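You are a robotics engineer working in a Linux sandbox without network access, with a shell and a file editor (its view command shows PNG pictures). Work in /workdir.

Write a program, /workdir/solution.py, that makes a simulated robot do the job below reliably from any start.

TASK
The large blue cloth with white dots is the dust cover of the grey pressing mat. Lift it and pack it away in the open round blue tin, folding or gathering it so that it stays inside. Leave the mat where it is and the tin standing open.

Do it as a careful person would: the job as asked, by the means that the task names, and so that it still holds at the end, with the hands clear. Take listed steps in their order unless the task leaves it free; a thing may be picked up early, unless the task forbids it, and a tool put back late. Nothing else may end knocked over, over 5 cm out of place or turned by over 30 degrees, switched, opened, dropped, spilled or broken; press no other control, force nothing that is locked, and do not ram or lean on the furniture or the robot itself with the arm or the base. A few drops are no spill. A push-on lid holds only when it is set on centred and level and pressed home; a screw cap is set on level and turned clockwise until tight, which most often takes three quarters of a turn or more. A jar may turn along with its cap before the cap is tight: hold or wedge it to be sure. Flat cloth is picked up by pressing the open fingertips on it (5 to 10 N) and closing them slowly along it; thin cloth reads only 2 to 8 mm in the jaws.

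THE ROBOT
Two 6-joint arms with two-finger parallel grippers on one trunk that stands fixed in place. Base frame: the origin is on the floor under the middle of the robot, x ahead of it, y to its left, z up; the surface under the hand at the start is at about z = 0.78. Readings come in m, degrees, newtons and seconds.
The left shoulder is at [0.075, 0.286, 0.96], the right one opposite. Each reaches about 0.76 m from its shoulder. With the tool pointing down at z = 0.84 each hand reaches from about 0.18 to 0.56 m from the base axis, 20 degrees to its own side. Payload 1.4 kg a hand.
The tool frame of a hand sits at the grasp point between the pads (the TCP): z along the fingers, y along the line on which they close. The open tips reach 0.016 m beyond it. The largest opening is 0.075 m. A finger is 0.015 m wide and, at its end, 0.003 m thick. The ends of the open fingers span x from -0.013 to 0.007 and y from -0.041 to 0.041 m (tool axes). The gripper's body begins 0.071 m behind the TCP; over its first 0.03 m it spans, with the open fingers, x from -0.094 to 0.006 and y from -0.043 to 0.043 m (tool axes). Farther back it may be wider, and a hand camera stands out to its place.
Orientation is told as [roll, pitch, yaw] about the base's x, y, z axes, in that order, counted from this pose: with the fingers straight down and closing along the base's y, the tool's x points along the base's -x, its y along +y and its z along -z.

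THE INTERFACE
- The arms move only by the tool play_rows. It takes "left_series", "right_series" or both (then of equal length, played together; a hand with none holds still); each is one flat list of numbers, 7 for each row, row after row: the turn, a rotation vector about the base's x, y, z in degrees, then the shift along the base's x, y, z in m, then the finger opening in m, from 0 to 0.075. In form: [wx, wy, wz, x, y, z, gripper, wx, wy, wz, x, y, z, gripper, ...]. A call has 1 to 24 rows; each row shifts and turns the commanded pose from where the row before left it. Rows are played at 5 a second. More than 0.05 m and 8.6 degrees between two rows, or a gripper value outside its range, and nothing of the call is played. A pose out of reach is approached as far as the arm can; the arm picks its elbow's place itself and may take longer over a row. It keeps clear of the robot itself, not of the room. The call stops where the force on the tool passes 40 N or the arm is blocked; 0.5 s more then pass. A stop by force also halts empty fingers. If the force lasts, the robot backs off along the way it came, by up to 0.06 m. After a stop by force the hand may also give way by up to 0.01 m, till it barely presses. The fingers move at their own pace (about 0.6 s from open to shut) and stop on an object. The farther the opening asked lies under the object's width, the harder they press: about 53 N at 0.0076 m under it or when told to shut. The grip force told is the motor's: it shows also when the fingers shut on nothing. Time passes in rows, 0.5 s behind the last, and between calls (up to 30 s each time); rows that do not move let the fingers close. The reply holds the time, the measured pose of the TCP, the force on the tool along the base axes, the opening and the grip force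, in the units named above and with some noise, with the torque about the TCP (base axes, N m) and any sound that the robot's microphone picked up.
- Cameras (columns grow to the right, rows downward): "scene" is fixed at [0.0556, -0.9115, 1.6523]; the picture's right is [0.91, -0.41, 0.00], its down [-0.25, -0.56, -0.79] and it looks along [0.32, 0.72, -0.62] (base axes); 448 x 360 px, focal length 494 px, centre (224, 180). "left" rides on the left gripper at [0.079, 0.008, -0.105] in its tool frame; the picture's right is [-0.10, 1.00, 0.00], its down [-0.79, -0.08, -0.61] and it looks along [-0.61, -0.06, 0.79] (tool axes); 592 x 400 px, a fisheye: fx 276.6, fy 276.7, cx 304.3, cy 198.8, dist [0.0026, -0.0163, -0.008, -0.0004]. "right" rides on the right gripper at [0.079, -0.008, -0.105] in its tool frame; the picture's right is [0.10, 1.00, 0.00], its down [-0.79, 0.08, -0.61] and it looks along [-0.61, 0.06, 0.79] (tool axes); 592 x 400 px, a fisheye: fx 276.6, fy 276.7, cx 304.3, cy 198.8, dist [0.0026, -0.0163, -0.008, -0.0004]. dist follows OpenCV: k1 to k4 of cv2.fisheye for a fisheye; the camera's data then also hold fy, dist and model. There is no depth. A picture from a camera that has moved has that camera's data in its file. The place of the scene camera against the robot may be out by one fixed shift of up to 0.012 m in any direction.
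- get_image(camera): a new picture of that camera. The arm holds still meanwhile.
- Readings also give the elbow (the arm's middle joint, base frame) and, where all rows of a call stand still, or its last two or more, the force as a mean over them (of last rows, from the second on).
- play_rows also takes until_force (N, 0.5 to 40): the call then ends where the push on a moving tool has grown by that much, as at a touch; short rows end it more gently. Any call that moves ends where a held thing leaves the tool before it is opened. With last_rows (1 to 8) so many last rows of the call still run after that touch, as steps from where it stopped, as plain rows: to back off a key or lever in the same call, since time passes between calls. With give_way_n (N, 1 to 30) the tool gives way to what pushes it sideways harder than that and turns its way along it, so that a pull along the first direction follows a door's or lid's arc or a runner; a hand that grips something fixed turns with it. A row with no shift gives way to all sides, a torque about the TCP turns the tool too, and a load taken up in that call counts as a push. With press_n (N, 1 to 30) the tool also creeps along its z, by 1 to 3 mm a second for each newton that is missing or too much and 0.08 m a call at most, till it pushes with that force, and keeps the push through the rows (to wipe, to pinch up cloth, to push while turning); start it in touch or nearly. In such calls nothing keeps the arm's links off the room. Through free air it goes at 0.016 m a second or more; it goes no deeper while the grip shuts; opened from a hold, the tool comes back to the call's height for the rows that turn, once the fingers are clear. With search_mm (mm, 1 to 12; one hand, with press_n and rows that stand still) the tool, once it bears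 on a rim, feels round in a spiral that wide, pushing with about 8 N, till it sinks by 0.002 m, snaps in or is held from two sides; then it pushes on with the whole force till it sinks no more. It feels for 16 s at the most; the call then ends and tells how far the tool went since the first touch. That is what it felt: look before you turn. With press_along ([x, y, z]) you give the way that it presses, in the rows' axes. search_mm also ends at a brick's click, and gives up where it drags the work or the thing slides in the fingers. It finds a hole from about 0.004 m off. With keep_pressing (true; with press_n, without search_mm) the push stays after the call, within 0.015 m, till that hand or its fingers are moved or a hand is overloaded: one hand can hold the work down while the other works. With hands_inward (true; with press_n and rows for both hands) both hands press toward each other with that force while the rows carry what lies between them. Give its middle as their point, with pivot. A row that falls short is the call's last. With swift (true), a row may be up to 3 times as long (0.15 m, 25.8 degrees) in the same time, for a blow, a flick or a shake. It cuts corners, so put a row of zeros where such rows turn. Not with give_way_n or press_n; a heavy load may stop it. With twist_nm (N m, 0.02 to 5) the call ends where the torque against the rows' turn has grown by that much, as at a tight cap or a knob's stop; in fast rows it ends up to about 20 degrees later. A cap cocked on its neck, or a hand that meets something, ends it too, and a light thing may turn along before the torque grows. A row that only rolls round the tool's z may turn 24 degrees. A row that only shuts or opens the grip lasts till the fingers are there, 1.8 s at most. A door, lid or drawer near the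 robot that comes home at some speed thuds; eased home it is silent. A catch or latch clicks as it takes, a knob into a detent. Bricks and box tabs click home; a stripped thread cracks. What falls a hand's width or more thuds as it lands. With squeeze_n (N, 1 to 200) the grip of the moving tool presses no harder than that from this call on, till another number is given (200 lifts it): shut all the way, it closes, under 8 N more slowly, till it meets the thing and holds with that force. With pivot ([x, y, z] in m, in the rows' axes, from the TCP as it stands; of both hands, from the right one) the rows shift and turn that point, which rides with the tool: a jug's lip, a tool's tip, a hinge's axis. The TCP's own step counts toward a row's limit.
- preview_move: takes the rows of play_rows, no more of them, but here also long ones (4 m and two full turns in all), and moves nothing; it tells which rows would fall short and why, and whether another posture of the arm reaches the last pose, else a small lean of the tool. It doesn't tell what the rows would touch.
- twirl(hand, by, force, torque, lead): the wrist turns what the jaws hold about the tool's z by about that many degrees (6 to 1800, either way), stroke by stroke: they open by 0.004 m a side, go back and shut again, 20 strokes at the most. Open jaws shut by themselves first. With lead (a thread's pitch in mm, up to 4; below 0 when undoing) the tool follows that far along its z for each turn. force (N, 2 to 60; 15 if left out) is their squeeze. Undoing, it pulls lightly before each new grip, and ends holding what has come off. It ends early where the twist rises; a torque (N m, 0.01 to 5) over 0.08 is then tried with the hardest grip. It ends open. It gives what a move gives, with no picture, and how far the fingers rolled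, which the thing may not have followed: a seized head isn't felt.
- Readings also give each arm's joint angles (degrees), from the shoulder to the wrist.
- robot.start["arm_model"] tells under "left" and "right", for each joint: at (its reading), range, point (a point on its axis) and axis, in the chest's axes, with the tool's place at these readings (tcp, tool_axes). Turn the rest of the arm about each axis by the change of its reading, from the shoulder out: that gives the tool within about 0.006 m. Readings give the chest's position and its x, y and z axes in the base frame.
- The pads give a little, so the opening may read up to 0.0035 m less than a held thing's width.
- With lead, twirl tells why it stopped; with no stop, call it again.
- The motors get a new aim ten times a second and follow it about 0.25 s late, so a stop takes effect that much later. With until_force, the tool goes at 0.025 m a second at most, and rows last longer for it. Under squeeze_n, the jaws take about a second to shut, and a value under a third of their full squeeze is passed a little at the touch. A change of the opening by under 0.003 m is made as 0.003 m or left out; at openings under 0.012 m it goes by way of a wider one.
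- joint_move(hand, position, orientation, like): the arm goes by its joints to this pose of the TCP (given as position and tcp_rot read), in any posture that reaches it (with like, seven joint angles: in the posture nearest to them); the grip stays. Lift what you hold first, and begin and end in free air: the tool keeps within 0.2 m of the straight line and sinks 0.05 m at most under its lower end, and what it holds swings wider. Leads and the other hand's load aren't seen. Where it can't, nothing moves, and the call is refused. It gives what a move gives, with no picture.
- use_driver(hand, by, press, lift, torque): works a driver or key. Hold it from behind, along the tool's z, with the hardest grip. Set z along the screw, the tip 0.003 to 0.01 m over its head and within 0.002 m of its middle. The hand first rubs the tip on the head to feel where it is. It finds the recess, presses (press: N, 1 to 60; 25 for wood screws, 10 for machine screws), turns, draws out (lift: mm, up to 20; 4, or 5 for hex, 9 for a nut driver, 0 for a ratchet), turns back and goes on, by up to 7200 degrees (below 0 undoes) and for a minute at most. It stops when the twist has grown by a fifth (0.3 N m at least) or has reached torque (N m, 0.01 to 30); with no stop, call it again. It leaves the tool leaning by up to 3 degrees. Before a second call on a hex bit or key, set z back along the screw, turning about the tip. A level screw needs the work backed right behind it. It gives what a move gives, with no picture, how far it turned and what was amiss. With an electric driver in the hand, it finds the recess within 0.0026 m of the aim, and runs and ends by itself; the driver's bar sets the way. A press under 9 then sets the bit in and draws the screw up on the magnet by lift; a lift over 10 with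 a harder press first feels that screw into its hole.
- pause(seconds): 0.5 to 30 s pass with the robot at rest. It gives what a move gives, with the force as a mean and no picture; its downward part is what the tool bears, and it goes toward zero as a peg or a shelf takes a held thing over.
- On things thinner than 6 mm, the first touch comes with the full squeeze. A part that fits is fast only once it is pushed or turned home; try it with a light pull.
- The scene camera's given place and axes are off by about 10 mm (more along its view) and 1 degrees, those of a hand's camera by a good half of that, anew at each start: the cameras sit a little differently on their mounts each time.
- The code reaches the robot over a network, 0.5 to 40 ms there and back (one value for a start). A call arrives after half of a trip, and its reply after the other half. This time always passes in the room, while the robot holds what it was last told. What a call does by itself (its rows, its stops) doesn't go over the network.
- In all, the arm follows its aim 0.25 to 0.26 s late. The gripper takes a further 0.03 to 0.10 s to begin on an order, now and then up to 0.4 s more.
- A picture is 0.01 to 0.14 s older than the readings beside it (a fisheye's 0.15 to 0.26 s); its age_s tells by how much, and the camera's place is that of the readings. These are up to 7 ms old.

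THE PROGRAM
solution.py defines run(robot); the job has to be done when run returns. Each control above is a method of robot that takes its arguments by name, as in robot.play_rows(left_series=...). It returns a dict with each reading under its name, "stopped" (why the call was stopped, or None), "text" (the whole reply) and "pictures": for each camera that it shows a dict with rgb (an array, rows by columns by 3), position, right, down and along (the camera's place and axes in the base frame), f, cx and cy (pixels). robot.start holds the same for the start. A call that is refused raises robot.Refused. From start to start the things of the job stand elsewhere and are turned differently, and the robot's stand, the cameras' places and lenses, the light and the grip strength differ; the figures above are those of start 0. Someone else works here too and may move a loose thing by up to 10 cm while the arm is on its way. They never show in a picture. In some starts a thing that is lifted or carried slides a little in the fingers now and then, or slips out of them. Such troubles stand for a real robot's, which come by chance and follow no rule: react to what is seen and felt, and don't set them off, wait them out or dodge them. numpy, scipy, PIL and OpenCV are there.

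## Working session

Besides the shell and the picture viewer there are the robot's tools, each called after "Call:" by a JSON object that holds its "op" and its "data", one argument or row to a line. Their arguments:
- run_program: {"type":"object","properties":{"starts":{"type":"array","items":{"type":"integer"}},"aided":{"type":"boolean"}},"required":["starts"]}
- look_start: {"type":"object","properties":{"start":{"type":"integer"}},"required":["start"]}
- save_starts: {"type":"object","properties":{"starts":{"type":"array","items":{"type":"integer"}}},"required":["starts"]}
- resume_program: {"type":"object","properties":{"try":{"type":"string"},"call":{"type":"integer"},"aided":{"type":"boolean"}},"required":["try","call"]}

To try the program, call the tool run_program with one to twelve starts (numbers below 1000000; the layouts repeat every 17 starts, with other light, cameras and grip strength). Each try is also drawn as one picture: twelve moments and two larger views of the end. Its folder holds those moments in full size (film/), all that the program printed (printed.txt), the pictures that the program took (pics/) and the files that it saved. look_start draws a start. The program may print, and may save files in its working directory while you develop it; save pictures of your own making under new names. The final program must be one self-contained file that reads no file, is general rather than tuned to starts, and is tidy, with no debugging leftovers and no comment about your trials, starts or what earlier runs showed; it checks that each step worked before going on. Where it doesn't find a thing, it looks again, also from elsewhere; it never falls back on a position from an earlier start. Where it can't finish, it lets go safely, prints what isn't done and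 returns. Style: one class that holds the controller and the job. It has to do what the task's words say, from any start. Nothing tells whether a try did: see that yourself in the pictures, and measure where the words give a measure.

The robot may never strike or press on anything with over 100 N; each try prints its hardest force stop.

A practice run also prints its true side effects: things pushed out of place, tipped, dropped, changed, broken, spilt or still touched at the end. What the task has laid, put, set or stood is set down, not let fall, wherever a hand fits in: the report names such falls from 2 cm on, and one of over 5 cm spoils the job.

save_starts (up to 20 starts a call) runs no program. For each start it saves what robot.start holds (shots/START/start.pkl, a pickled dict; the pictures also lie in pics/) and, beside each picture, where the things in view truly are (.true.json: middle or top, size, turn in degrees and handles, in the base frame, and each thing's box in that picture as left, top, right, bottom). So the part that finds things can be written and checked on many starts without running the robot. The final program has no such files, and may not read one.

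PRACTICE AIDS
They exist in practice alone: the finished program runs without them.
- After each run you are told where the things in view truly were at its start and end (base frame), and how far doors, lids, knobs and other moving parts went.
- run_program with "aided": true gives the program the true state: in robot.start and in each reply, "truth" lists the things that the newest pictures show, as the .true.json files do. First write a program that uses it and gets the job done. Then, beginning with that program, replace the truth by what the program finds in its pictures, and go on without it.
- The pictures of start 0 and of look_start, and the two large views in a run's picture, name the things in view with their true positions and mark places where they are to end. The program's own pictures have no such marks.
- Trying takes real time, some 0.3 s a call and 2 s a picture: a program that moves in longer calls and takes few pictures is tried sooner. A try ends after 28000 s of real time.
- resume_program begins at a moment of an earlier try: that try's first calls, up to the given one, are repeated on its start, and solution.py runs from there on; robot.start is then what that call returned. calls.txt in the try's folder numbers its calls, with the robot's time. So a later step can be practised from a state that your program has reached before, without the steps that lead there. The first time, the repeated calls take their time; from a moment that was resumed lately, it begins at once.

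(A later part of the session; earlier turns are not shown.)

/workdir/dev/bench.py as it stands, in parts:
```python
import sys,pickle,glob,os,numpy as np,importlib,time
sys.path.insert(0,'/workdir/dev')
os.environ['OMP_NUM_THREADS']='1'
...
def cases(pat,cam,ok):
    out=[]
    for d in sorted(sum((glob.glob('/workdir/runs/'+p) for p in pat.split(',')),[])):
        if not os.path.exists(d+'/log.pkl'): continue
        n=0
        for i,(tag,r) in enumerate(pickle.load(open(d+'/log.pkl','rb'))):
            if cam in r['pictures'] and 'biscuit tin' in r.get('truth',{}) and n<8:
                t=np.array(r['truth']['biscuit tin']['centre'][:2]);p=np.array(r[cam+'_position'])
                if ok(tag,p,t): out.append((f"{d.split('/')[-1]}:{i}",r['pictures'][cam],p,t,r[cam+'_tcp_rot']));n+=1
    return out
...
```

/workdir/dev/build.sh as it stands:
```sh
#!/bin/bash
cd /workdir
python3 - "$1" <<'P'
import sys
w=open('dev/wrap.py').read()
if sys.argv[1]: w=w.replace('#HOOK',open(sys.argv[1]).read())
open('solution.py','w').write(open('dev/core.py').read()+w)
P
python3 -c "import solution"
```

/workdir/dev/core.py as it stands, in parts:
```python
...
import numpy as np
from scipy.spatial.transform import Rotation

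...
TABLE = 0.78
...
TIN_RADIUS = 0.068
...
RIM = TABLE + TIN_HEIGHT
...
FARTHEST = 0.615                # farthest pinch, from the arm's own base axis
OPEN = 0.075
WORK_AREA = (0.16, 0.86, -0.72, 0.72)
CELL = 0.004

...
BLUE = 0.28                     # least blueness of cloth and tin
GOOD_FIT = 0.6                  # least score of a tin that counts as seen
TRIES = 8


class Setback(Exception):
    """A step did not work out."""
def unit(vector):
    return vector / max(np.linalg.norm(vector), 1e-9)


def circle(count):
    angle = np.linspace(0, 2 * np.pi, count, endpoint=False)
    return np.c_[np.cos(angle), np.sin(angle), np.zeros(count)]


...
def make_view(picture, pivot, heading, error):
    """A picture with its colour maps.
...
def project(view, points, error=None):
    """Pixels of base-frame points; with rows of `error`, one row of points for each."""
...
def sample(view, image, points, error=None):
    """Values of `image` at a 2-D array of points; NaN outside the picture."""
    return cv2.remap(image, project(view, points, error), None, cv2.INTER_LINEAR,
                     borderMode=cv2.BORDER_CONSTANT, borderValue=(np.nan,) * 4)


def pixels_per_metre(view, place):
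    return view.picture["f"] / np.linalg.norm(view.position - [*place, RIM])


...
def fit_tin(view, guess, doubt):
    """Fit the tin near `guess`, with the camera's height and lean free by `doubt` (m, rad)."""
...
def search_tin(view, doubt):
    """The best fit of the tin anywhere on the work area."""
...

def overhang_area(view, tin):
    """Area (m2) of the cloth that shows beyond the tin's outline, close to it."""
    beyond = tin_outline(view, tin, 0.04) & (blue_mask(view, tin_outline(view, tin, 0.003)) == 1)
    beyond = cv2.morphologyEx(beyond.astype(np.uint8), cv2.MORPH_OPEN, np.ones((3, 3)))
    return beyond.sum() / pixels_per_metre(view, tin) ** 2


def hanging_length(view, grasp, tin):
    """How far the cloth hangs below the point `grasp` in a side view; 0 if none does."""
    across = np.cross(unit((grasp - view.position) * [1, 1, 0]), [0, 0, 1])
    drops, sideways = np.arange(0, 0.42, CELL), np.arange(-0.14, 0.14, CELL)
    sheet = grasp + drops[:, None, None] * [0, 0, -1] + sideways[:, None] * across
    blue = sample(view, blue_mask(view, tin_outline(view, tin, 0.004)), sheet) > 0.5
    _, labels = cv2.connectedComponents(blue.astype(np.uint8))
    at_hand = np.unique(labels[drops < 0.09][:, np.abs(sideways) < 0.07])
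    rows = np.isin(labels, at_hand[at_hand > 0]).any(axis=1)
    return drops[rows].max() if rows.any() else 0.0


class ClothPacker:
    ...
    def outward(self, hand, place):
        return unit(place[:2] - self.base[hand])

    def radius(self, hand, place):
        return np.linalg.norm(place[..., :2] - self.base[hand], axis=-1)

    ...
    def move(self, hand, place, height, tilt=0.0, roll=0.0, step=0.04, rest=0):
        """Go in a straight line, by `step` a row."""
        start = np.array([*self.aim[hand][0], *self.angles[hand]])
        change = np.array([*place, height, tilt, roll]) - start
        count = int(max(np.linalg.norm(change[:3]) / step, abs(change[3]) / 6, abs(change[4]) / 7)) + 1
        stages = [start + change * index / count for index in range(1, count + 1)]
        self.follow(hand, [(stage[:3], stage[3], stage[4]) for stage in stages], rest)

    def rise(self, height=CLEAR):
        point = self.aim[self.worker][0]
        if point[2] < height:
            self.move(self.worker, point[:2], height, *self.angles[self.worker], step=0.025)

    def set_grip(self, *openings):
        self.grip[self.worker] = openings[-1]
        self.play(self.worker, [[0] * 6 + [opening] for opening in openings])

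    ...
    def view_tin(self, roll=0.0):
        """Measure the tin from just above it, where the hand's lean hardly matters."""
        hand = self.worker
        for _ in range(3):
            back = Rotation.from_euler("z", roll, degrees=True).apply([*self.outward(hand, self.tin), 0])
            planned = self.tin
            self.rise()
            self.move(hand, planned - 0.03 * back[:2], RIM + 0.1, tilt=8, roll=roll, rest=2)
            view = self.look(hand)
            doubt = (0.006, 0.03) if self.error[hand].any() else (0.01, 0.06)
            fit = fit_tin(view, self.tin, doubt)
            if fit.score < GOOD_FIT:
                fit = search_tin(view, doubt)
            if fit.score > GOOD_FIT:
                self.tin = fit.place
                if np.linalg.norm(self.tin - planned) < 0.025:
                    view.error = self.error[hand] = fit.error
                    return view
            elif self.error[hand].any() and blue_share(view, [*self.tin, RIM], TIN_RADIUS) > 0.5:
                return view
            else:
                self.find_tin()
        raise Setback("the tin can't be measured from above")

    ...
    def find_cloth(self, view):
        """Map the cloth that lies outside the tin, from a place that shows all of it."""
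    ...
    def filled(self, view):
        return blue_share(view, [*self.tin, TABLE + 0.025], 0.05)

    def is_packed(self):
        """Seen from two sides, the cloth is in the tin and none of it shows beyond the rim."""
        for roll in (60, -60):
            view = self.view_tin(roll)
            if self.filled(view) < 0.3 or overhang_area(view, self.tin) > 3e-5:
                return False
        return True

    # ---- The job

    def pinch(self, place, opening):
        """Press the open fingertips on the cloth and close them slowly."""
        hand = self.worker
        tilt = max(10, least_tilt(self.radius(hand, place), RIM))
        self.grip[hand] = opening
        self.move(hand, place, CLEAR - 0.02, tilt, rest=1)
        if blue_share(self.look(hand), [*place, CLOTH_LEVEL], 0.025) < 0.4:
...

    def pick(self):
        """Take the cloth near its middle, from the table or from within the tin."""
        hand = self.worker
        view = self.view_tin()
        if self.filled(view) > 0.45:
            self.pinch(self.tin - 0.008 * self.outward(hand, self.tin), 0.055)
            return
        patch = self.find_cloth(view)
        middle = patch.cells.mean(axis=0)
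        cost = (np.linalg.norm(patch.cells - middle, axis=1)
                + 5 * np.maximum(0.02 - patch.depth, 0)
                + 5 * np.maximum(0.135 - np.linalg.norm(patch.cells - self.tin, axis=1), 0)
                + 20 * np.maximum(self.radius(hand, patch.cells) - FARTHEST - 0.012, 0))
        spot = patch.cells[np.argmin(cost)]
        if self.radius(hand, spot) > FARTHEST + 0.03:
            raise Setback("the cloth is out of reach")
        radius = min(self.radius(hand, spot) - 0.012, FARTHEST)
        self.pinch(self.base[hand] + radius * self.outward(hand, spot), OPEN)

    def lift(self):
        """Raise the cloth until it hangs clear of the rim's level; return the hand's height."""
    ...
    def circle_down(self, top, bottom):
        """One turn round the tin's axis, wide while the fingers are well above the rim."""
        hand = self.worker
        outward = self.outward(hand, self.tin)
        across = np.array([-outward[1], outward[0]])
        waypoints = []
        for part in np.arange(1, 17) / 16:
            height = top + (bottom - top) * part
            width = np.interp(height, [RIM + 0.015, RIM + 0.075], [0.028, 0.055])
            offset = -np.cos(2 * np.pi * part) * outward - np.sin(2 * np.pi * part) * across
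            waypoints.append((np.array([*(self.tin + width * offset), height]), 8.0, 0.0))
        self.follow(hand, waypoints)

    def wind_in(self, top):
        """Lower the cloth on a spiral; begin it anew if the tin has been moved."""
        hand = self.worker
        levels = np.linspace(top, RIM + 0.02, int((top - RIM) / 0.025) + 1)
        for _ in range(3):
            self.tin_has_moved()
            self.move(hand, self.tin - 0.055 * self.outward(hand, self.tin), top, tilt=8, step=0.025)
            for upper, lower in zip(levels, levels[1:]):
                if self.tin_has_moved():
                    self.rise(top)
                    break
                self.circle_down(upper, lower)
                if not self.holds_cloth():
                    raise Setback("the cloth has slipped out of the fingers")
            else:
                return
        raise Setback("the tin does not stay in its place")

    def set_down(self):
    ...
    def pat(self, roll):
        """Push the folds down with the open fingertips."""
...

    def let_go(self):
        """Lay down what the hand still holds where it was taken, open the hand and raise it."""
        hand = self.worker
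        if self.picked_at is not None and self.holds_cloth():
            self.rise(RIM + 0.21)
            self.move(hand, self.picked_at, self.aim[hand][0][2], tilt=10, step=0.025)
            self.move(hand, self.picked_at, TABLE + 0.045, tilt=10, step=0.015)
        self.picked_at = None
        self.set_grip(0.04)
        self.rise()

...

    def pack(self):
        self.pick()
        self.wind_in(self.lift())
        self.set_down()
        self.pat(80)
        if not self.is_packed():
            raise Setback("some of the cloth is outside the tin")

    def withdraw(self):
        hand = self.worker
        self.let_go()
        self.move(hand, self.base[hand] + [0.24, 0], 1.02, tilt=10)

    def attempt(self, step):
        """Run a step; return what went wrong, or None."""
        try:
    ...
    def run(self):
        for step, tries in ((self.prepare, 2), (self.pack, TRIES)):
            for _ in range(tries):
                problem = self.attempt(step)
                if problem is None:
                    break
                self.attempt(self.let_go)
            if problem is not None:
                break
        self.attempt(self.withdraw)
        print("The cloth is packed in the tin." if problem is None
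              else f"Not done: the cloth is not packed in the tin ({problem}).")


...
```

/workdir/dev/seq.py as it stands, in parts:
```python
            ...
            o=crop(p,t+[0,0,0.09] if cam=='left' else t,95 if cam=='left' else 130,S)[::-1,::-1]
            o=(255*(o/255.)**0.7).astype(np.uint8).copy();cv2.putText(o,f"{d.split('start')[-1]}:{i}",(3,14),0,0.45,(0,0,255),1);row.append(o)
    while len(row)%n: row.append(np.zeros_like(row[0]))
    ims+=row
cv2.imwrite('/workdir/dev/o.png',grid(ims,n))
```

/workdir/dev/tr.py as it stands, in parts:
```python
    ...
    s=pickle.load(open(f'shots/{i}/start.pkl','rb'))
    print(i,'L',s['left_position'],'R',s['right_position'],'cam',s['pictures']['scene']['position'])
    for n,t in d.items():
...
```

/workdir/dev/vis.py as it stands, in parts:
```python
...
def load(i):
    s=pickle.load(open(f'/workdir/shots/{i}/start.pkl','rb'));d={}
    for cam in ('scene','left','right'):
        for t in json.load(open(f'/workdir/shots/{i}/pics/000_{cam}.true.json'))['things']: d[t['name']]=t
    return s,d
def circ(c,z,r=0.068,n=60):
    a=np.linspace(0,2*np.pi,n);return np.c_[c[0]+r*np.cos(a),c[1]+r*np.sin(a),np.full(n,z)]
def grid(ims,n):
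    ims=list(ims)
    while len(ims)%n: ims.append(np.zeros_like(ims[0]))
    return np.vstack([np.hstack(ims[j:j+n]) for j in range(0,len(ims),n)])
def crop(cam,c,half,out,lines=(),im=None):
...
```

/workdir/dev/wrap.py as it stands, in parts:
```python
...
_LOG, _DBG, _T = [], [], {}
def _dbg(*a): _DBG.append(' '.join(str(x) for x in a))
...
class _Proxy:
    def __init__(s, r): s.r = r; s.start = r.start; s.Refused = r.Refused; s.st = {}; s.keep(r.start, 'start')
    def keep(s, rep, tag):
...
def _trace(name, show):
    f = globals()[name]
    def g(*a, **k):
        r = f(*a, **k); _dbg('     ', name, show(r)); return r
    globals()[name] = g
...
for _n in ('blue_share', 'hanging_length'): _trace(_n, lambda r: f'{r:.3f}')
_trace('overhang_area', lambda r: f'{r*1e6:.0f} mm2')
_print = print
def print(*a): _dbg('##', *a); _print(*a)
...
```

```bash
cd /workdir && python3 dev/bench.py '010*'; grep -h joints runs/010_start13/dbg.txt runs/010_start7/dbg.txt | head -12; python3 - <<'P'
import sys,pickle,glob,cv2,numpy as np
sys.path.insert(0,'/workdir/dev')
from vis import *
ims=[]
for d in sorted(glob.glob('runs/010*')):
    L=pickle.load(open(d+'/log.pkl','rb'))
    for i,(tag,r) in [(i,x) for i,x in enumerate(L) if 'right' in x[1]['pictures']][-3:]:
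        t=np.array(r['truth']['biscuit tin']['centre'])
        o=crop(r['pictures']['right'],t,130,210)[::-1,::-1]
        o=(255*(o/255.)**0.7).astype(np.uint8).copy();cv2.putText(o,f"{d.split('start')[-1]}:{i}",(3,14),0,0.45,(0,0,255),1);ims.append(o)
cv2.imwrite('dev/o.png',grid(ims,6))
P
```

```text
72 time 15 err pct [ 6.5 12.8 18.3] score pct [0.53 0.6  0.69]
010_start10:29   d=0.151 yaw=  -5 err=[ 8. 16.] dz=13 lean=[  5.4 -10.3] s=0.63
010_start10:33   d=0.154 yaw= -69 err=[-15.   4.] dz=-0 lean=[-0.2  0.7] s=0.67
010_start13:33   d=0.154 yaw= -79 err=[ 9. -0.] dz=8 lean=[-1.5 -6.5] s=0.56
010_start5:8     d=0.150 yaw= -66 err=[ 8. -8.] dz=-17 lean=[ 1.7 -0.9] s=0.67
010_start5:31    d=0.150 yaw=  62 err=[-5. 13.] dz=-8 lean=[3.1 2.9] s=0.72
010_start5:33    d=0.150 yaw= -66 err=[  2. -15.] dz=-7 lean=[-2.7  2.2] s=0.64
010_start6:29    d=0.148 yaw=   6 err=[-10.  -7.] dz=8 lean=[-2.1  3.9] s=0.65
010_start6:31    d=0.147 yaw=  72 err=[  0. -17.] dz=18 lean=[-0.3  2.3] s=0.58
010_start6:33    d=0.152 yaw= -59 err=[-10.  12.] dz=13 lean=[-3.   3.7] s=0.53
010_start8:31    d=0.149 yaw=  -2 err=[9. 8.] dz=4 lean=[2.2 3.3] s=0.69
010_start8:33    d=0.149 yaw=  62 err=[12. -6.] dz=3 lean=[-2.2  0.7] s=0.58
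010_start9:8     d=0.152 yaw= -52 err=[-5. 12.] dz=-3 lean=[-0.8  7.7] s=0.66
010_start9:33    d=0.155 yaw= -51 err=[-7. 11.] dz=3 lean=[-2.   9.4] s=0.69
joints [-15.1, 6.4, 0.0, 108.2, 44.9, 90.1, -0.1]
joints [-23.1, 18.1, 0.0, 93.6, 61.4, 71.2, -70.8]
joints [-7.0, 18.3, 0.0, 93.5, 61.8, 108.6, 71.3]
joints [-14.9, 7.6, 0.0, 108.5, 44.6, 90.1, 0.2]
joints [-22.7, 17.9, 0.0, 94.2, 61.0, 71.3, -70.6]
joints [-6.5, 18.1, 0.0, 93.7, 61.9, 109.0, 71.7]
joints [-7.0, 29.6, 0.0, 77.6, 52.8, 90.1, 0.1]
joints [-13.4, 44.1, 0.0, 53.2, 75.9, 71.2, -70.7]
joints [-0.8, 44.4, 0.0, 52.8, 76.1, 108.8, 70.6]
joints [-6.9, 30.0, 0.0, 79.0, 51.5, 89.9, 0.1]
joints [-13.3, 43.8, 0.0, 54.3, 75.1, 71.3, -70.6]
joints [-0.7, 43.2, 0.0, 55.3, 74.6, 108.8, 70.3]
```

View /workdir/dev/o.png

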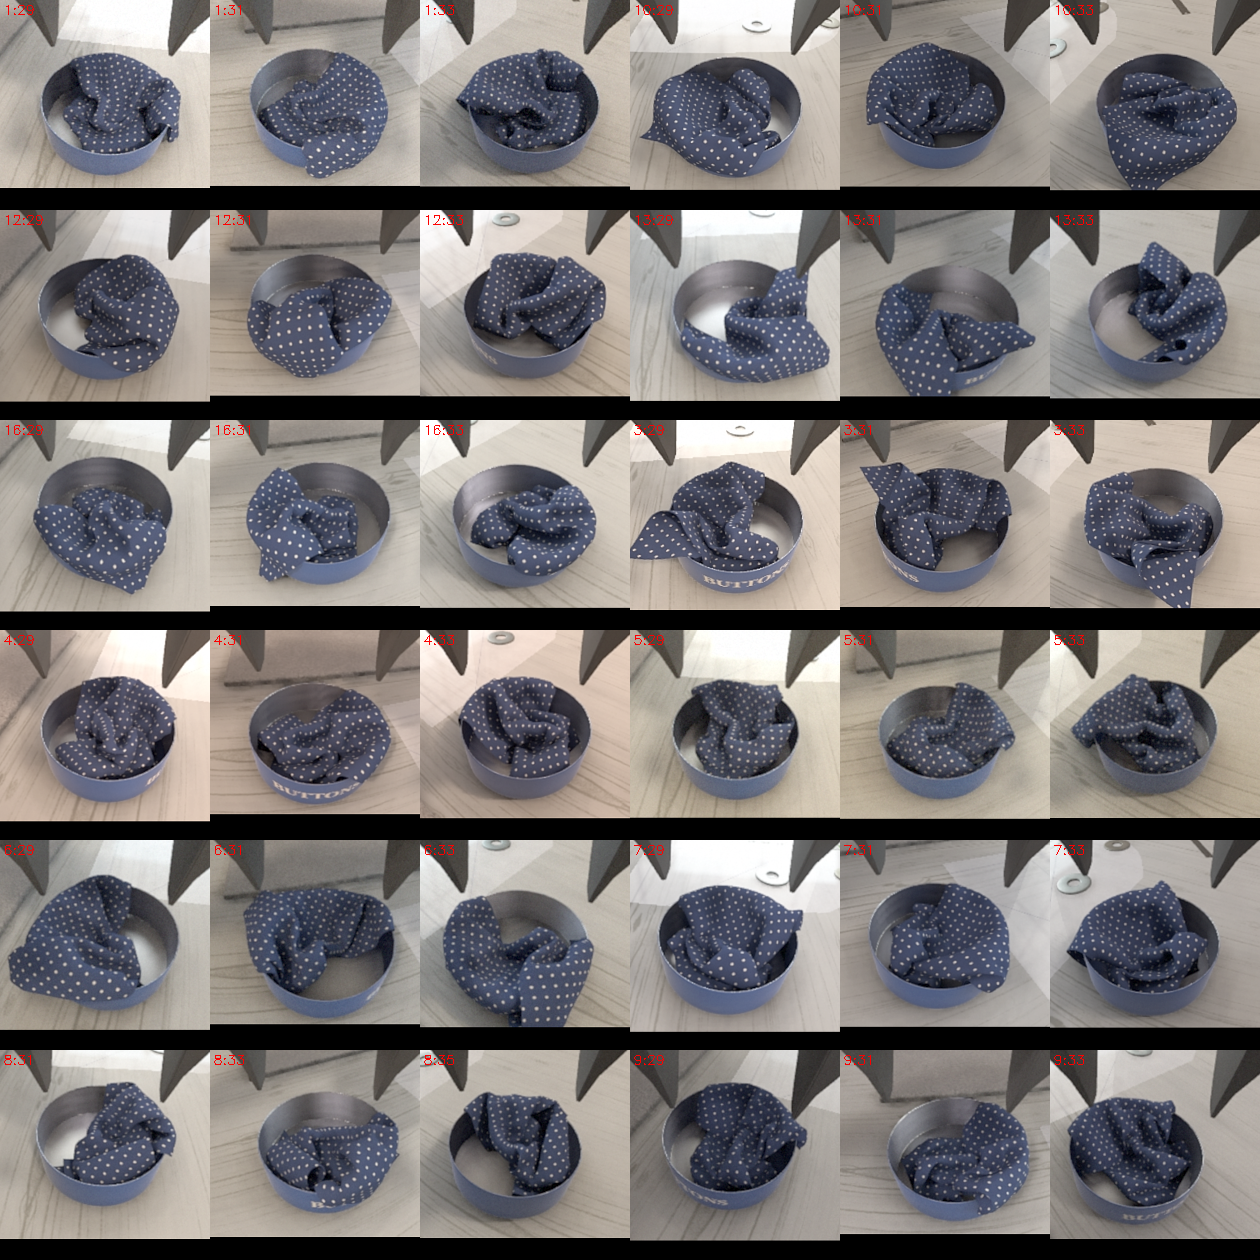

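```bash
cd /workdir && cat > dev/t4.py <<'P'
import sys,pickle,glob,cv2,numpy as np
sys.path.insert(0,'/workdir/dev')
from vis import crop,grid,circ
from core import *
ims=[]
for d in sorted(sum((glob.glob('runs/'+p) for p in sys.argv[1].split(',')),[])):
    L=pickle.load(open(d+'/log.pkl','rb'))
    R=[(i,x) for i,x in enumerate(L) if 'right' in x[1]['pictures']]
    for i,(tag,r) in R[int(sys.argv[2]):]:
        t=np.array(r['truth']['biscuit tin']['centre']);p=np.array(r['right_position'])
        v=make_view(r['pictures']['right'],p,unit(p[:2]-[0.06,-0.3]),np.zeros(5));f=fit_tin(v,t[:2],(0.01,0.05));v.error=f.error
        b=cv2.applyColorMap(np.clip(v.blue/0.8*255,0,255).astype(np.uint8),cv2.COLORMAP_JET)[:,:,::-1]
        o=crop(r['pictures']['right'],t,115,210,[(project(v,circ(f.place,RIM)),(255,255,255))],im=b)[::-1,::-1].copy()
        cv2.putText(o,f"{d.split('start')[-1]}:{i}",(3,14),0,0.45,(0,0,255),1);ims.append(o)
cv2.imwrite('dev/o.png',grid(ims,6))
P
python3 dev/t4.py '010*' -3
```

```text
(no output)
```

View /workdir/dev/o.png

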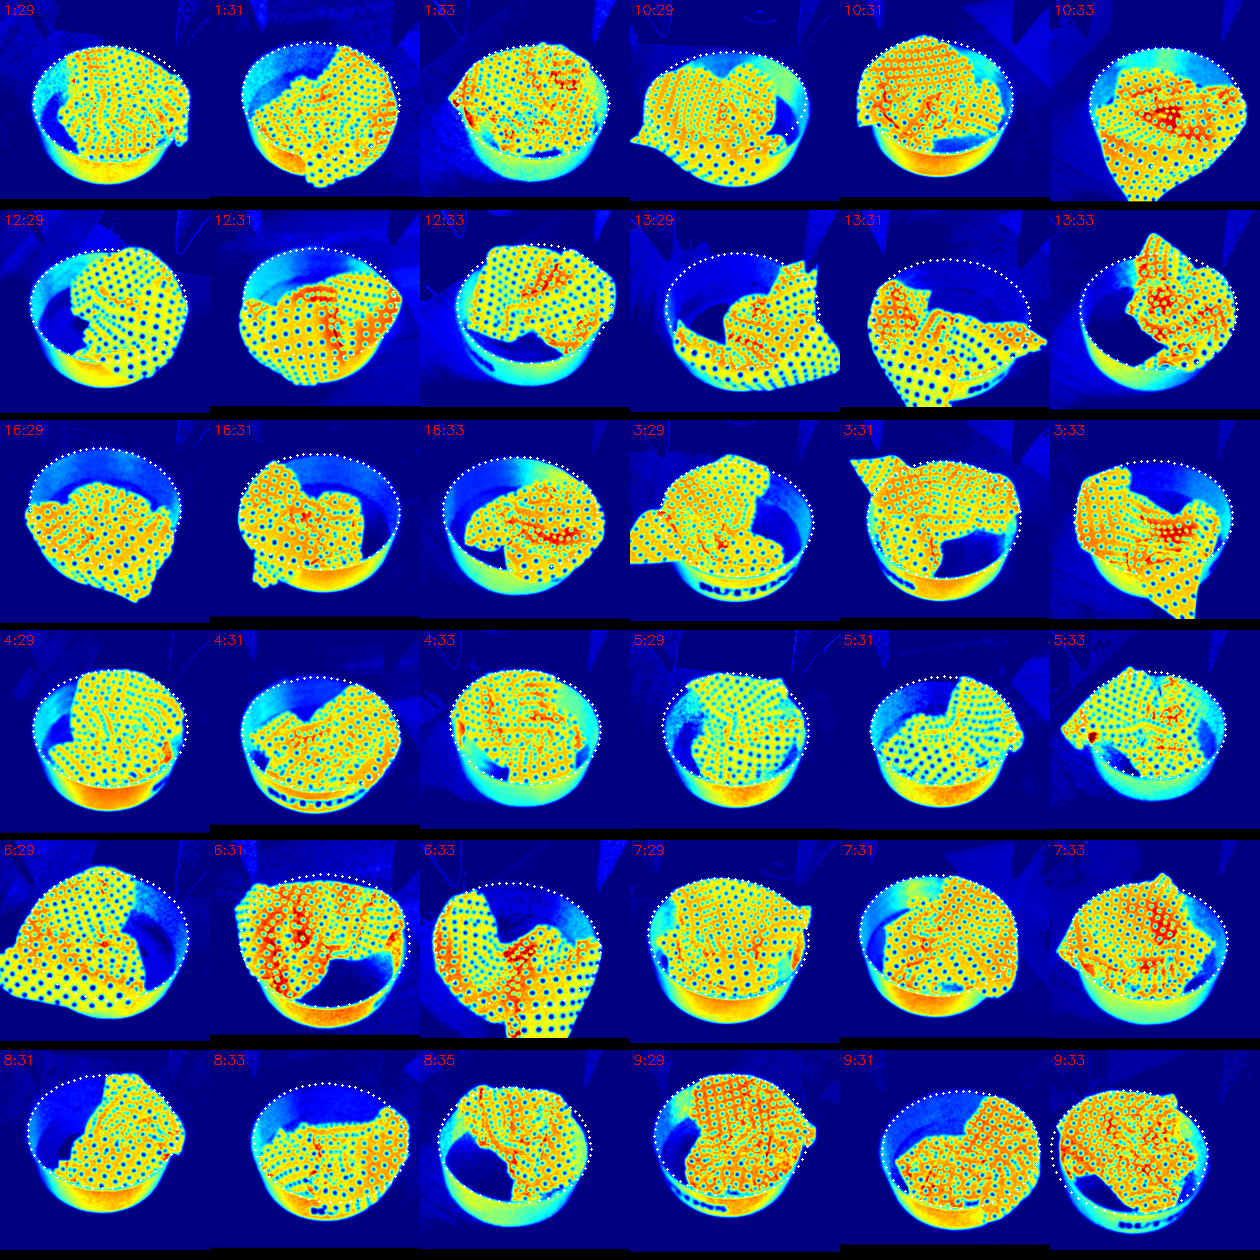

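```bash
cd /workdir && cat > dev/t5.py <<'P'
import sys,pickle,glob,cv2,numpy as np
sys.path.insert(0,'/workdir/dev')
from vis import crop,grid,circ
from core import *
def dots(view):
    light = cv2.GaussianBlur(view.light, (0, 0), 1.0)
    xx, yy, xy = (cv2.Sobel(light, -1, *o, ksize=3)/4 for o in ((2,0),(0,2),(1,1)))
    peak = -(xx+yy)/2 - np.hypot((xx-yy)/2, xy)
    blue = cv2.blur(view.blue,(7,7))
    return peak*(blue>0.25)
ims=[]
for d in sorted(sum((glob.glob('runs/'+p) for p in sys.argv[1].split(',')),[])):
    L=pickle.load(open(d+'/log.pkl','rb'))
    R=[(i,x) for i,x in enumerate(L) if 'right' in x[1]['pictures']]
    for i,(tag,r) in R[int(sys.argv[2]):]:
        t=np.array(r['truth']['biscuit tin']['centre']);p=np.array(r['right_position'])
        v=make_view(r['pictures']['right'],p,unit(p[:2]-[0.06,-0.3]),np.zeros(5))
        k=dots(v);b=(255*(r['pictures']['right']['rgb']/255.)**0.7*0.8).astype(np.uint8)
        b[k>0.008]=(255,0,0);b[k>0.014]=(255,255,0);b[k>0.025]=(0,255,0)
        o=crop(r['pictures']['right'],t,105,315,im=b)[::-1,::-1].copy()
        cv2.putText(o,f"{d.split('start')[-1]}:{i}",(3,14),0,0.45,(0,0,255),1);ims.append(o)
cv2.imwrite('dev/o.png',grid(ims,4))
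P
python3 dev/t5.py '010_start4,010_start5,010_start9,010_start3' -3
```

```text
(no output)
```

View /workdir/dev/o.png

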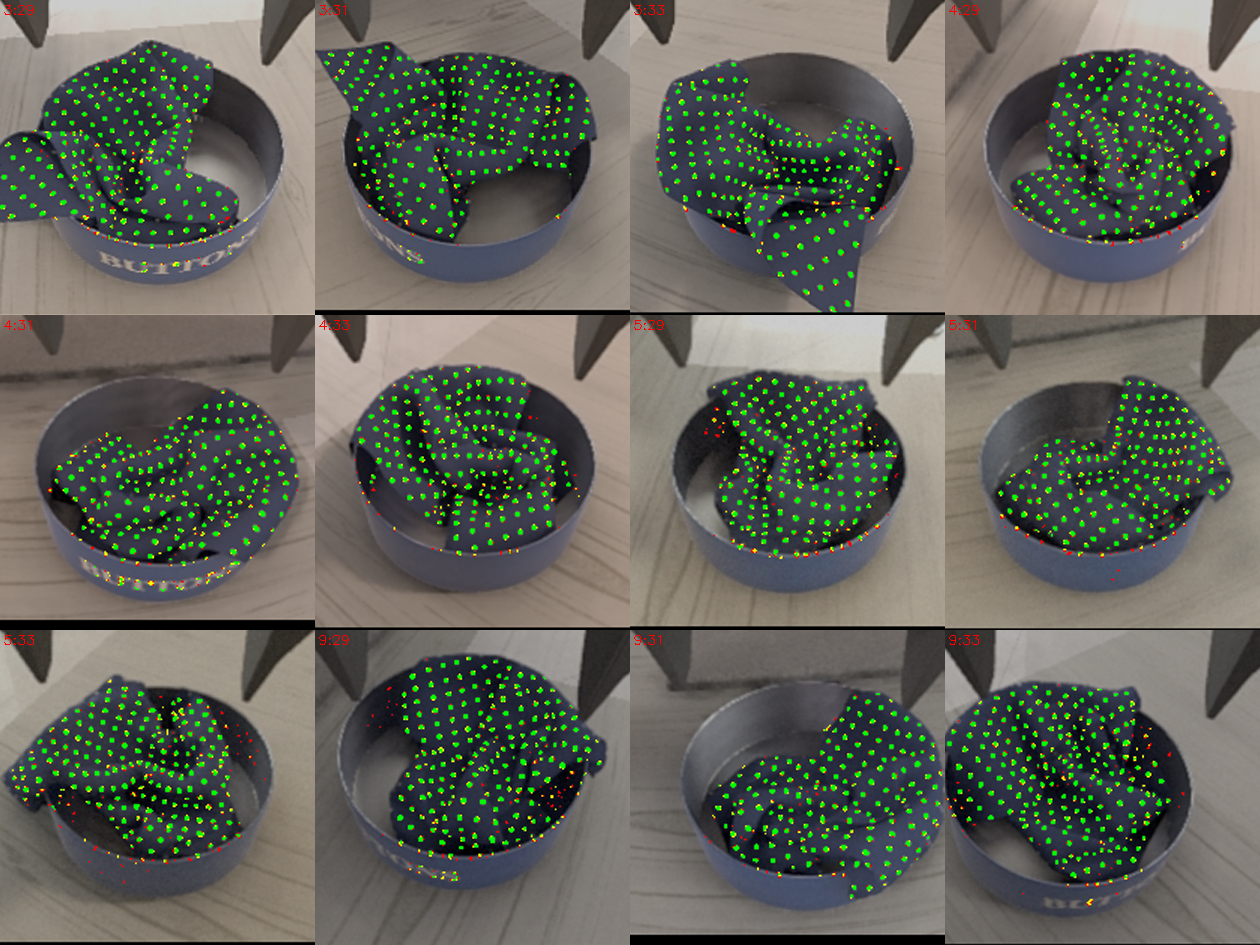

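```bash
cd /workdir && cat > dev/t6.py <<'P'
import sys,time
sys.path.insert(0,'/workdir/dev')
from bench import *
from vis import load
def g(c):
    cam,name,pic,p,t=c
    h=(1,0) if cam=='scene' else unit(p[:2]-[0.06,0.3 if cam=='left' else -0.3])
    v=make_view(pic,p,h,np.zeros(5));fits=[];f0=core.fit_tin
    core.fit_tin=lambda *a:(fits.append(f0(*a)),fits[-1])[1]
    search_tin(v,(0.01,0.02 if cam=='scene' else 0.06));core.fit_tin=f0
    ok=[f.score for f in fits if np.linalg.norm(f.place-t)<0.08];bad=[f.score for f in fits if np.linalg.norm(f.place-t)>=0.08]
    return cam,name,max(ok+[0]),max(bad+[0])
C=[]
for i in range(34):
    s,d=load(i);p=s['pictures']['scene'];C.append(('scene',i,p,np.array(p['position']),np.array(d['biscuit tin']['centre'][:2])))
C+=[('left',)+c[:4] for c in cases('010*','left',lambda *a:True)]
C+=[('right',)+c[:4] for c in cases('010*','right',lambda tag,p,t:np.linalg.norm(p[:2]-t)<0.1)[::2]]
with Pool(2) as P: R=P.map(g,C)
for cam in ('scene','left','right'):
    print(cam,'true',np.sort([r[2] for r in R if r[0]==cam]).round(2));print('  false',np.sort([r[3] for r in R if r[0]==cam]).round(2)[-12:])
P
python3 dev/t6.py
```

```text
scene true [0.65 0.67 0.69 0.7  0.7  0.71 0.71 0.72 0.73 0.75 0.77 0.77 0.77 0.77
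 0.78 0.78 0.78 0.78 0.79 0.79 0.79 0.79 0.79 0.8  0.8  0.81 0.81 0.81
 0.81 0.82 0.82 0.83 0.83 0.84]
  false [0.39 0.39 0.4  0.4  0.4  0.4  0.4  0.41 0.42 0.42 0.44 0.47]
left true [0.   0.43 0.49 0.49 0.52 0.52 0.53 0.55 0.55 0.56 0.56 0.57 0.58 0.58
 0.59 0.59 0.6  0.62 0.63 0.65 0.65 0.66 0.68 0.68 0.69 0.69 0.69 0.7
 0.7  0.71 0.72 0.72 0.72 0.73 0.73 0.73 0.74 0.75 0.75 0.76 0.76 0.76
 0.76 0.76 0.76 0.76 0.76 0.76 0.77 0.77 0.77 0.77 0.78 0.79 0.79 0.8
 0.8  0.8  0.82 0.83 0.84]
  false [0.4  0.4  0.41 0.42 0.42 0.42 0.42 0.43 0.44 0.45 0.45 0.5 ]
right true [0.53 0.56 0.59 0.63 0.63 0.64 0.64 0.66 0.66 0.67 0.67 0.67 0.67 0.67
 0.68 0.69 0.69 0.72 0.72 0.72 0.72 0.73 0.73 0.73 0.73 0.74 0.75 0.76
 0.76 0.77 0.77 0.77 0.77 0.78 0.81 0.82]
  false [0.36 0.37 0.37 0.37 0.38 0.39 0.39 0.4  0.4  0.41 0.41 0.41]
```

```bash
cd /workdir && python3 - <<'P'
s=open('dev/core.py').read()
def rep(a,b,new):
    global s
    i=s.index(a);j=s.index(b,i);s=s[:i]+new+s[j:]
def sub(a,b):
    global s
    assert s.count(a)==1,(a,s.count(a));s=s.replace(a,b)
sub("GOOD_FIT = 0.6                  #","GOOD_FIT = 0.55                 #")
rep("def overhang_area(","def hanging_length(",'''def dot_distance(view, place):
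    """For each pixel near `place`, the distance (m) to the nearest of the cloth's white dots."""
    light = cv2.GaussianBlur(view.light, (0, 0), 1.0)
    xx, yy, xy = (cv2.Sobel(light, -1, *order) / 4 for order in ((2, 0), (0, 2), (1, 1)))
    least_curvature = -(xx + yy) / 2 - np.hypot((xx - yy) / 2, xy)
    dots = (least_curvature > 0.025) & (cv2.blur(view.blue, (7, 7)) > 0.25)
    return cv2.distanceTransform((~dots).astype(np.uint8), cv2.DIST_L2, 5) / pixels_per_metre(view, place)


def rim_clearance(view, tin):
    """All round the rim, how far it is (m) from the nearest dot that shows in this view."""
    rim = circle(RIM_POINTS) * (TIN_RADIUS - 0.001) + [*tin, RIM - 0.002]
    return np.nan_to_num(sample(view, dot_distance(view, tin).astype(np.float32), rim[None])[0])


def draped_side(clearance):
    """Direction of the middle of the longest stretch of rim that cloth lies on, or None."""
    covered = uniform_filter1d(np.minimum(clearance, 0.01), 3, mode="wrap") < 0.004
    if not covered.any():
        return None
    points = circle(RIM_POINTS)[:, :2]
    if covered.all():
        return points[np.argmin(clearance)]
    depth = np.linalg.norm(points[:, None] - points[~covered], axis=2).min(axis=1)
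    return points[np.argmax(depth)]


''')
sub("TRIES = 8\n","RIM_POINTS = 72\nTRIES = 12\n")
sub("from scipy.spatial","from scipy.ndimage import uniform_filter1d\nfrom scipy.spatial")
sub('''    def radius(self, hand''','''    def ahead(self, place, roll):
        """The level direction in which the working hand faces at this roll."""
        return Rotation.from_euler("z", roll, degrees=True).apply([*self.outward(self.worker, place), 0])[:2]

    def radius(self, hand''')
sub('''            back = Rotation.from_euler("z", roll, degrees=True).apply([*self.outward(hand, self.tin), 0])
''','')
sub("planned - 0.03 * back[:2], RIM + 0.1, tilt=8,","planned - 0.04 * self.ahead(planned, roll), RIM + 0.1, tilt=20,")
rep("    def is_packed(","    # ---- The job",'''    def find_overhang(self):
        """The side on which cloth lies on the rim in the views from all round, or None."""
        rolls = (100, 0, -100) if self.angles[self.worker][1] > 0 else (-100, 0, 100)
        clearances = []
        for roll in rolls:
            view = self.view_tin(roll)
            if self.filled(view) < 0.3:
                raise Setback("the cloth is not in the tin")
            clearances.append(rim_clearance(view, self.tin))
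        return draped_side(np.max(clearances, axis=0))

''')
rep("    def pick(self):","        patch = self.find_cloth(view)",'''    def pick(self, view):
        """Take the cloth from the table, near its middle."""
        hand = self.worker
''')
sub('''            width = np.interp(height, [RIM + 0.015, RIM + 0.075], [0.028, 0.055])
''','')
sub("self.tin + width * offset","self.tin + SPIRAL * offset")
sub("self.tin - 0.055 * self.outward(hand, self.tin)","self.tin - SPIRAL * self.outward(hand, self.tin)")
sub("int((top - RIM) / 0.025) + 1","int((top - RIM) / 0.03) + 1")
sub('"""One turn round the tin\'s axis, wide while the fingers are well above the rim."""','"""One turn round the tin\'s axis."""')
sub("OPEN = 0.075\n","OPEN = 0.075\nSPIRAL = 0.03                   # radius on which the cloth is lowered\n")
sub('''    def let_go(self):''','''    def tuck(self, side):
        """Pinch the cloth inside the wall and draw it across, so that its overhang follows."""
        hand = self.worker
        x, y = self.outward(hand, self.tin)
        roll = (np.degrees(np.arctan2(side[1], side[0]) - np.arctan2(y, x)) + 90) % 180 - 90
        self.grip[hand] = 0.04
        self.view_tin(roll)
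        middle = self.tin - 0.008 * self.ahead(self.tin, roll)
        # At this tilt the wedge-shaped fingers stand evenly about their tips.
        self.move(hand, middle + 0.03 * side, RIM + 0.05, 17, roll)
        self.move(hand, middle + 0.03 * side, TABLE + 0.012, 17, roll, step=0.015, rest=1)
        self.set_grip(0.025, 0.012, 0.0)
        self.move(hand, middle + 0.03 * side, TABLE + 0.045, 17, roll, step=0.015)
        self.move(hand, middle - 0.028 * side, TABLE + 0.045, 17, roll, step=0.012)
        self.move(hand, middle - 0.028 * side, TABLE + 0.025, 17, roll, step=0.012)
        self.set_grip(0.03)
        self.rise()

    def let_go(self):''')
rep("    def pack(self):","    def withdraw",'''    def pack(self):
        view = self.view_tin()
        if self.filled(view) < 0.3:
            self.pick(view)
            self.wind_in(self.lift())
            self.set_down()
            self.pat(80)
        for _ in range(TRIES):
            side = self.find_overhang()
            if side is None:
                return
            self.tuck(side)
        raise Setback("some of the cloth stays on the rim")

''')
sub("(self.pack, TRIES)","(self.pack, 5)")
open('dev/core.py','w').write(s)
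w=open('dev/wrap.py').read()
w=w.replace("_trace('overhang_area', lambda r: f'{r*1e6:.0f} mm2')","_trace('rim_clearance', lambda r: ''.join(str(min(int(x*1000),9)) for x in r))\n_trace('draped_side', lambda r: r is not None and round(np.degrees(np.arctan2(r[1],r[0]))))")
w=w.replace("s.r = r; s.start = r.start;","s.r = r; s.start = dict(r.start); s.start.setdefault('arm_model', {h: {'point': [[0.06, y]]} for h, y in (('left', 0.3), ('right', -0.3))});")
open('dev/wrap.py','w').write(w)
P
python3 -c "
import pickle;s=pickle.load(open('/workdir/shots/0/start.pkl','rb'));print(s['arm_model']['right']['point'][0],s['arm_model']['left']['point'][0])"
cat > dev/h_bad.py <<'P'
class Job(ClothPacker):
    first = True
    def wind_in(self, top):
        if not self.first: return super().wind_in(top)
        self.first = False; h = self.worker
        a=np.random.default_rng(int(_T['biscuit tin']['centre'][0]*1e4)).uniform(0,6.28)
        off=0.035*np.array([np.cos(a),np.sin(a)]); _dbg('off',off)
        self.move(h, self.tin+off, top, tilt=8, step=0.025, rest=3)
        self.move(h, self.tin+off, RIM+0.04, tilt=8, step=0.012)
P
bash dev/build.sh dev/h_bad.py
```

```text
[0.06, -0.3, -0.0409] [0.06, 0.3, -0.0409]
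```

Call:
{"op": "run_program", "data": {
  "starts": [4,6,10,13],
  "aided": true
}}

```text
start 4: the program ran to its end; ended at 119 s after 68 calls; force stops 0; side effects: none; picture: runs/011_start4/film.png
truly, at the start (base frame, m): dotted tie cloth middle [0.574, 0.027, 0.793], its own corners [[0.425, 0.144, 0.793], [0.429, -0.079, 0.793], [0.709, -0.078, 0.793], [0.705, 0.144, 0.796]], 100% lying open; biscuit tin middle [0.509, -0.251, 0.805], turned -9.0 degrees; paper ball middle [0.325, 0.34, 0.792], turned -38.0 degrees; pressing mat middle [0.59, 0.03, 0.786], turned -90.0 degrees; paper ball middle [0.396, 0.412, 0.789], turned -83.0 degrees
truly, at the end (base frame, m): dotted tie cloth middle [0.491, -0.253, 0.798], its own corners [[0.456, -0.26, 0.785], [0.524, -0.291, 0.785], [0.495, -0.298, 0.788], [0.539, -0.197, 0.789]], 20% lying open; biscuit tin middle [0.509, -0.251, 0.805], turned -9.0 degrees; paper ball middle [0.325, 0.34, 0.792], turned -38.0 degrees; pressing mat middle [0.59, 0.03, 0.786], turned -90.0 degrees; paper ball middle [0.396, 0.412, 0.789], turned -83.0 degrees
truly, parts that move: iron heat dial turns from 0 (shut) to 270 (open) degrees: 0 at the start, 0 to 0 on the way, 0 at the end
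The cloth is packed in the tin.

start 6: the program ran to its end; ended at 102 s after 54 calls; force stops 0; side effects: none; picture: runs/011_start6/film.png
truly, at the start (base frame, m): dotted tie cloth middle [0.574, 0.027, 0.793], its own corners [[0.425, 0.144, 0.793], [0.429, -0.079, 0.793], [0.709, -0.078, 0.793], [0.705, 0.144, 0.796]], 100% lying open; biscuit tin middle [0.516, -0.251, 0.805], turned 55.0 degrees; paper ball middle [0.325, 0.34, 0.792], turned -38.0 degrees; pressing mat middle [0.59, 0.03, 0.786], turned -90.0 degrees; paper ball middle [0.396, 0.412, 0.789], turned -83.0 degrees
truly, at the end (base frame, m): dotted tie cloth middle [0.521, -0.233, 0.8], its own corners [[0.546, -0.276, 0.785], [0.461, -0.282, 0.809], [0.548, -0.237, 0.785], [0.549, -0.197, 0.797]], 16% lying open; biscuit tin middle [0.516, -0.251, 0.805], turned 55.0 degrees; paper ball middle [0.325, 0.34, 0.792], turned -38.0 degrees; paper ball middle [0.396, 0.412, 0.789], turned -83.0 degrees; pressing mat middle [0.59, 0.03, 0.786], turned -90.0 degrees
truly, parts that move: iron heat dial turns from 0 (shut) to 270 (open) degrees: 0 at the start, 0 to 0 on the way, 0 at the end
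The cloth is packed in the tin.

start 10: the program ran to its end; ended at 124 s after 69 calls; force stops 0; side effects: none; picture: runs/011_start10/film.png
truly, at the start (base frame, m): dotted tie cloth middle [0.525, 0.077, 0.793], its own corners [[0.375, 0.194, 0.793], [0.379, -0.029, 0.793], [0.659, -0.028, 0.793], [0.656, 0.194, 0.796]], 100% lying open; biscuit tin middle [0.429, -0.336, 0.805], turned -163.0 degrees; paper ball middle [0.275, 0.39, 0.792], turned -38.0 degrees; paper ball middle [0.346, 0.462, 0.789], turned -83.0 degrees; pressing mat middle [0.54, 0.08, 0.786], turned -90.0 degrees; iron heat dial middle [0.695, 0.37, 0.865], turned to 0.0 degrees (shut 0.0, open 270.0); iron middle [0.68, 0.37, 0.862], turned 0.0 degrees; silicone iron rest middle [0.68, 0.37, 0.783], turned -90.0 degrees
truly, at the end (base frame, m): dotted tie cloth middle [0.436, -0.359, 0.804], its own corners [[0.484, -0.304, 0.785], [0.416, -0.309, 0.794], [0.408, -0.322, 0.785], [0.498, -0.333, 0.854]], 16% lying open; biscuit tin middle [0.43, -0.336, 0.805], turned -163.0 degrees; pressing mat middle [0.54, 0.08, 0.786], turned -90.0 degrees; steel washer middle [0.669, -0.39, 0.782], turned 120.0 degrees
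truly, parts that move: iron heat dial turns from 0 (shut) to 270 (open) degrees: 0 at the start, 0 to 0 on the way, 0 at the end
The cloth is packed in the tin.

start 13: the program ran to its end; ended at 124 s after 75 calls; force stops 0; side effects: none; picture: runs/011_start13/film.png
truly, at the start (base frame, m): dotted tie cloth middle [0.574, -0.023, 0.793], its own corners [[0.425, 0.094, 0.793], [0.429, -0.129, 0.793], [0.709, -0.128, 0.793], [0.705, 0.094, 0.796]], 100% lying open; biscuit tin middle [0.426, -0.399, 0.805], turned 15.0 degrees; paper ball middle [0.325, 0.29, 0.792], turned -38.0 degrees; paper ball middle [0.395, 0.362, 0.789], turned -83.0 degrees
truly, at the end (base frame, m): dotted tie cloth middle [0.412, -0.431, 0.81], its own corners [[0.391, -0.382, 0.79], [0.357, -0.43, 0.781], [0.378, -0.493, 0.783], [0.45, -0.444, 0.784]], 21% lying open; biscuit tin middle [0.426, -0.399, 0.805], turned 15.0 degrees; paper ball middle [0.325, 0.29, 0.792], turned -38.0 degrees; paper ball middle [0.395, 0.362, 0.789], turned -83.0 degrees
truly, parts that move: iron heat dial turns from 0 (shut) to 270 (open) degrees: 0 at the start, 0 to 0 on the way, 0 at the end
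pack: the tin can't be measured from above
pack: the tin can't be measured from above
pack: the tin can't be measured from above
pack: the tin can't be measured from above
pack: the tin can't be measured from above
Not done: the cloth is not packed in the tin (the tin can't be measured from above).
```

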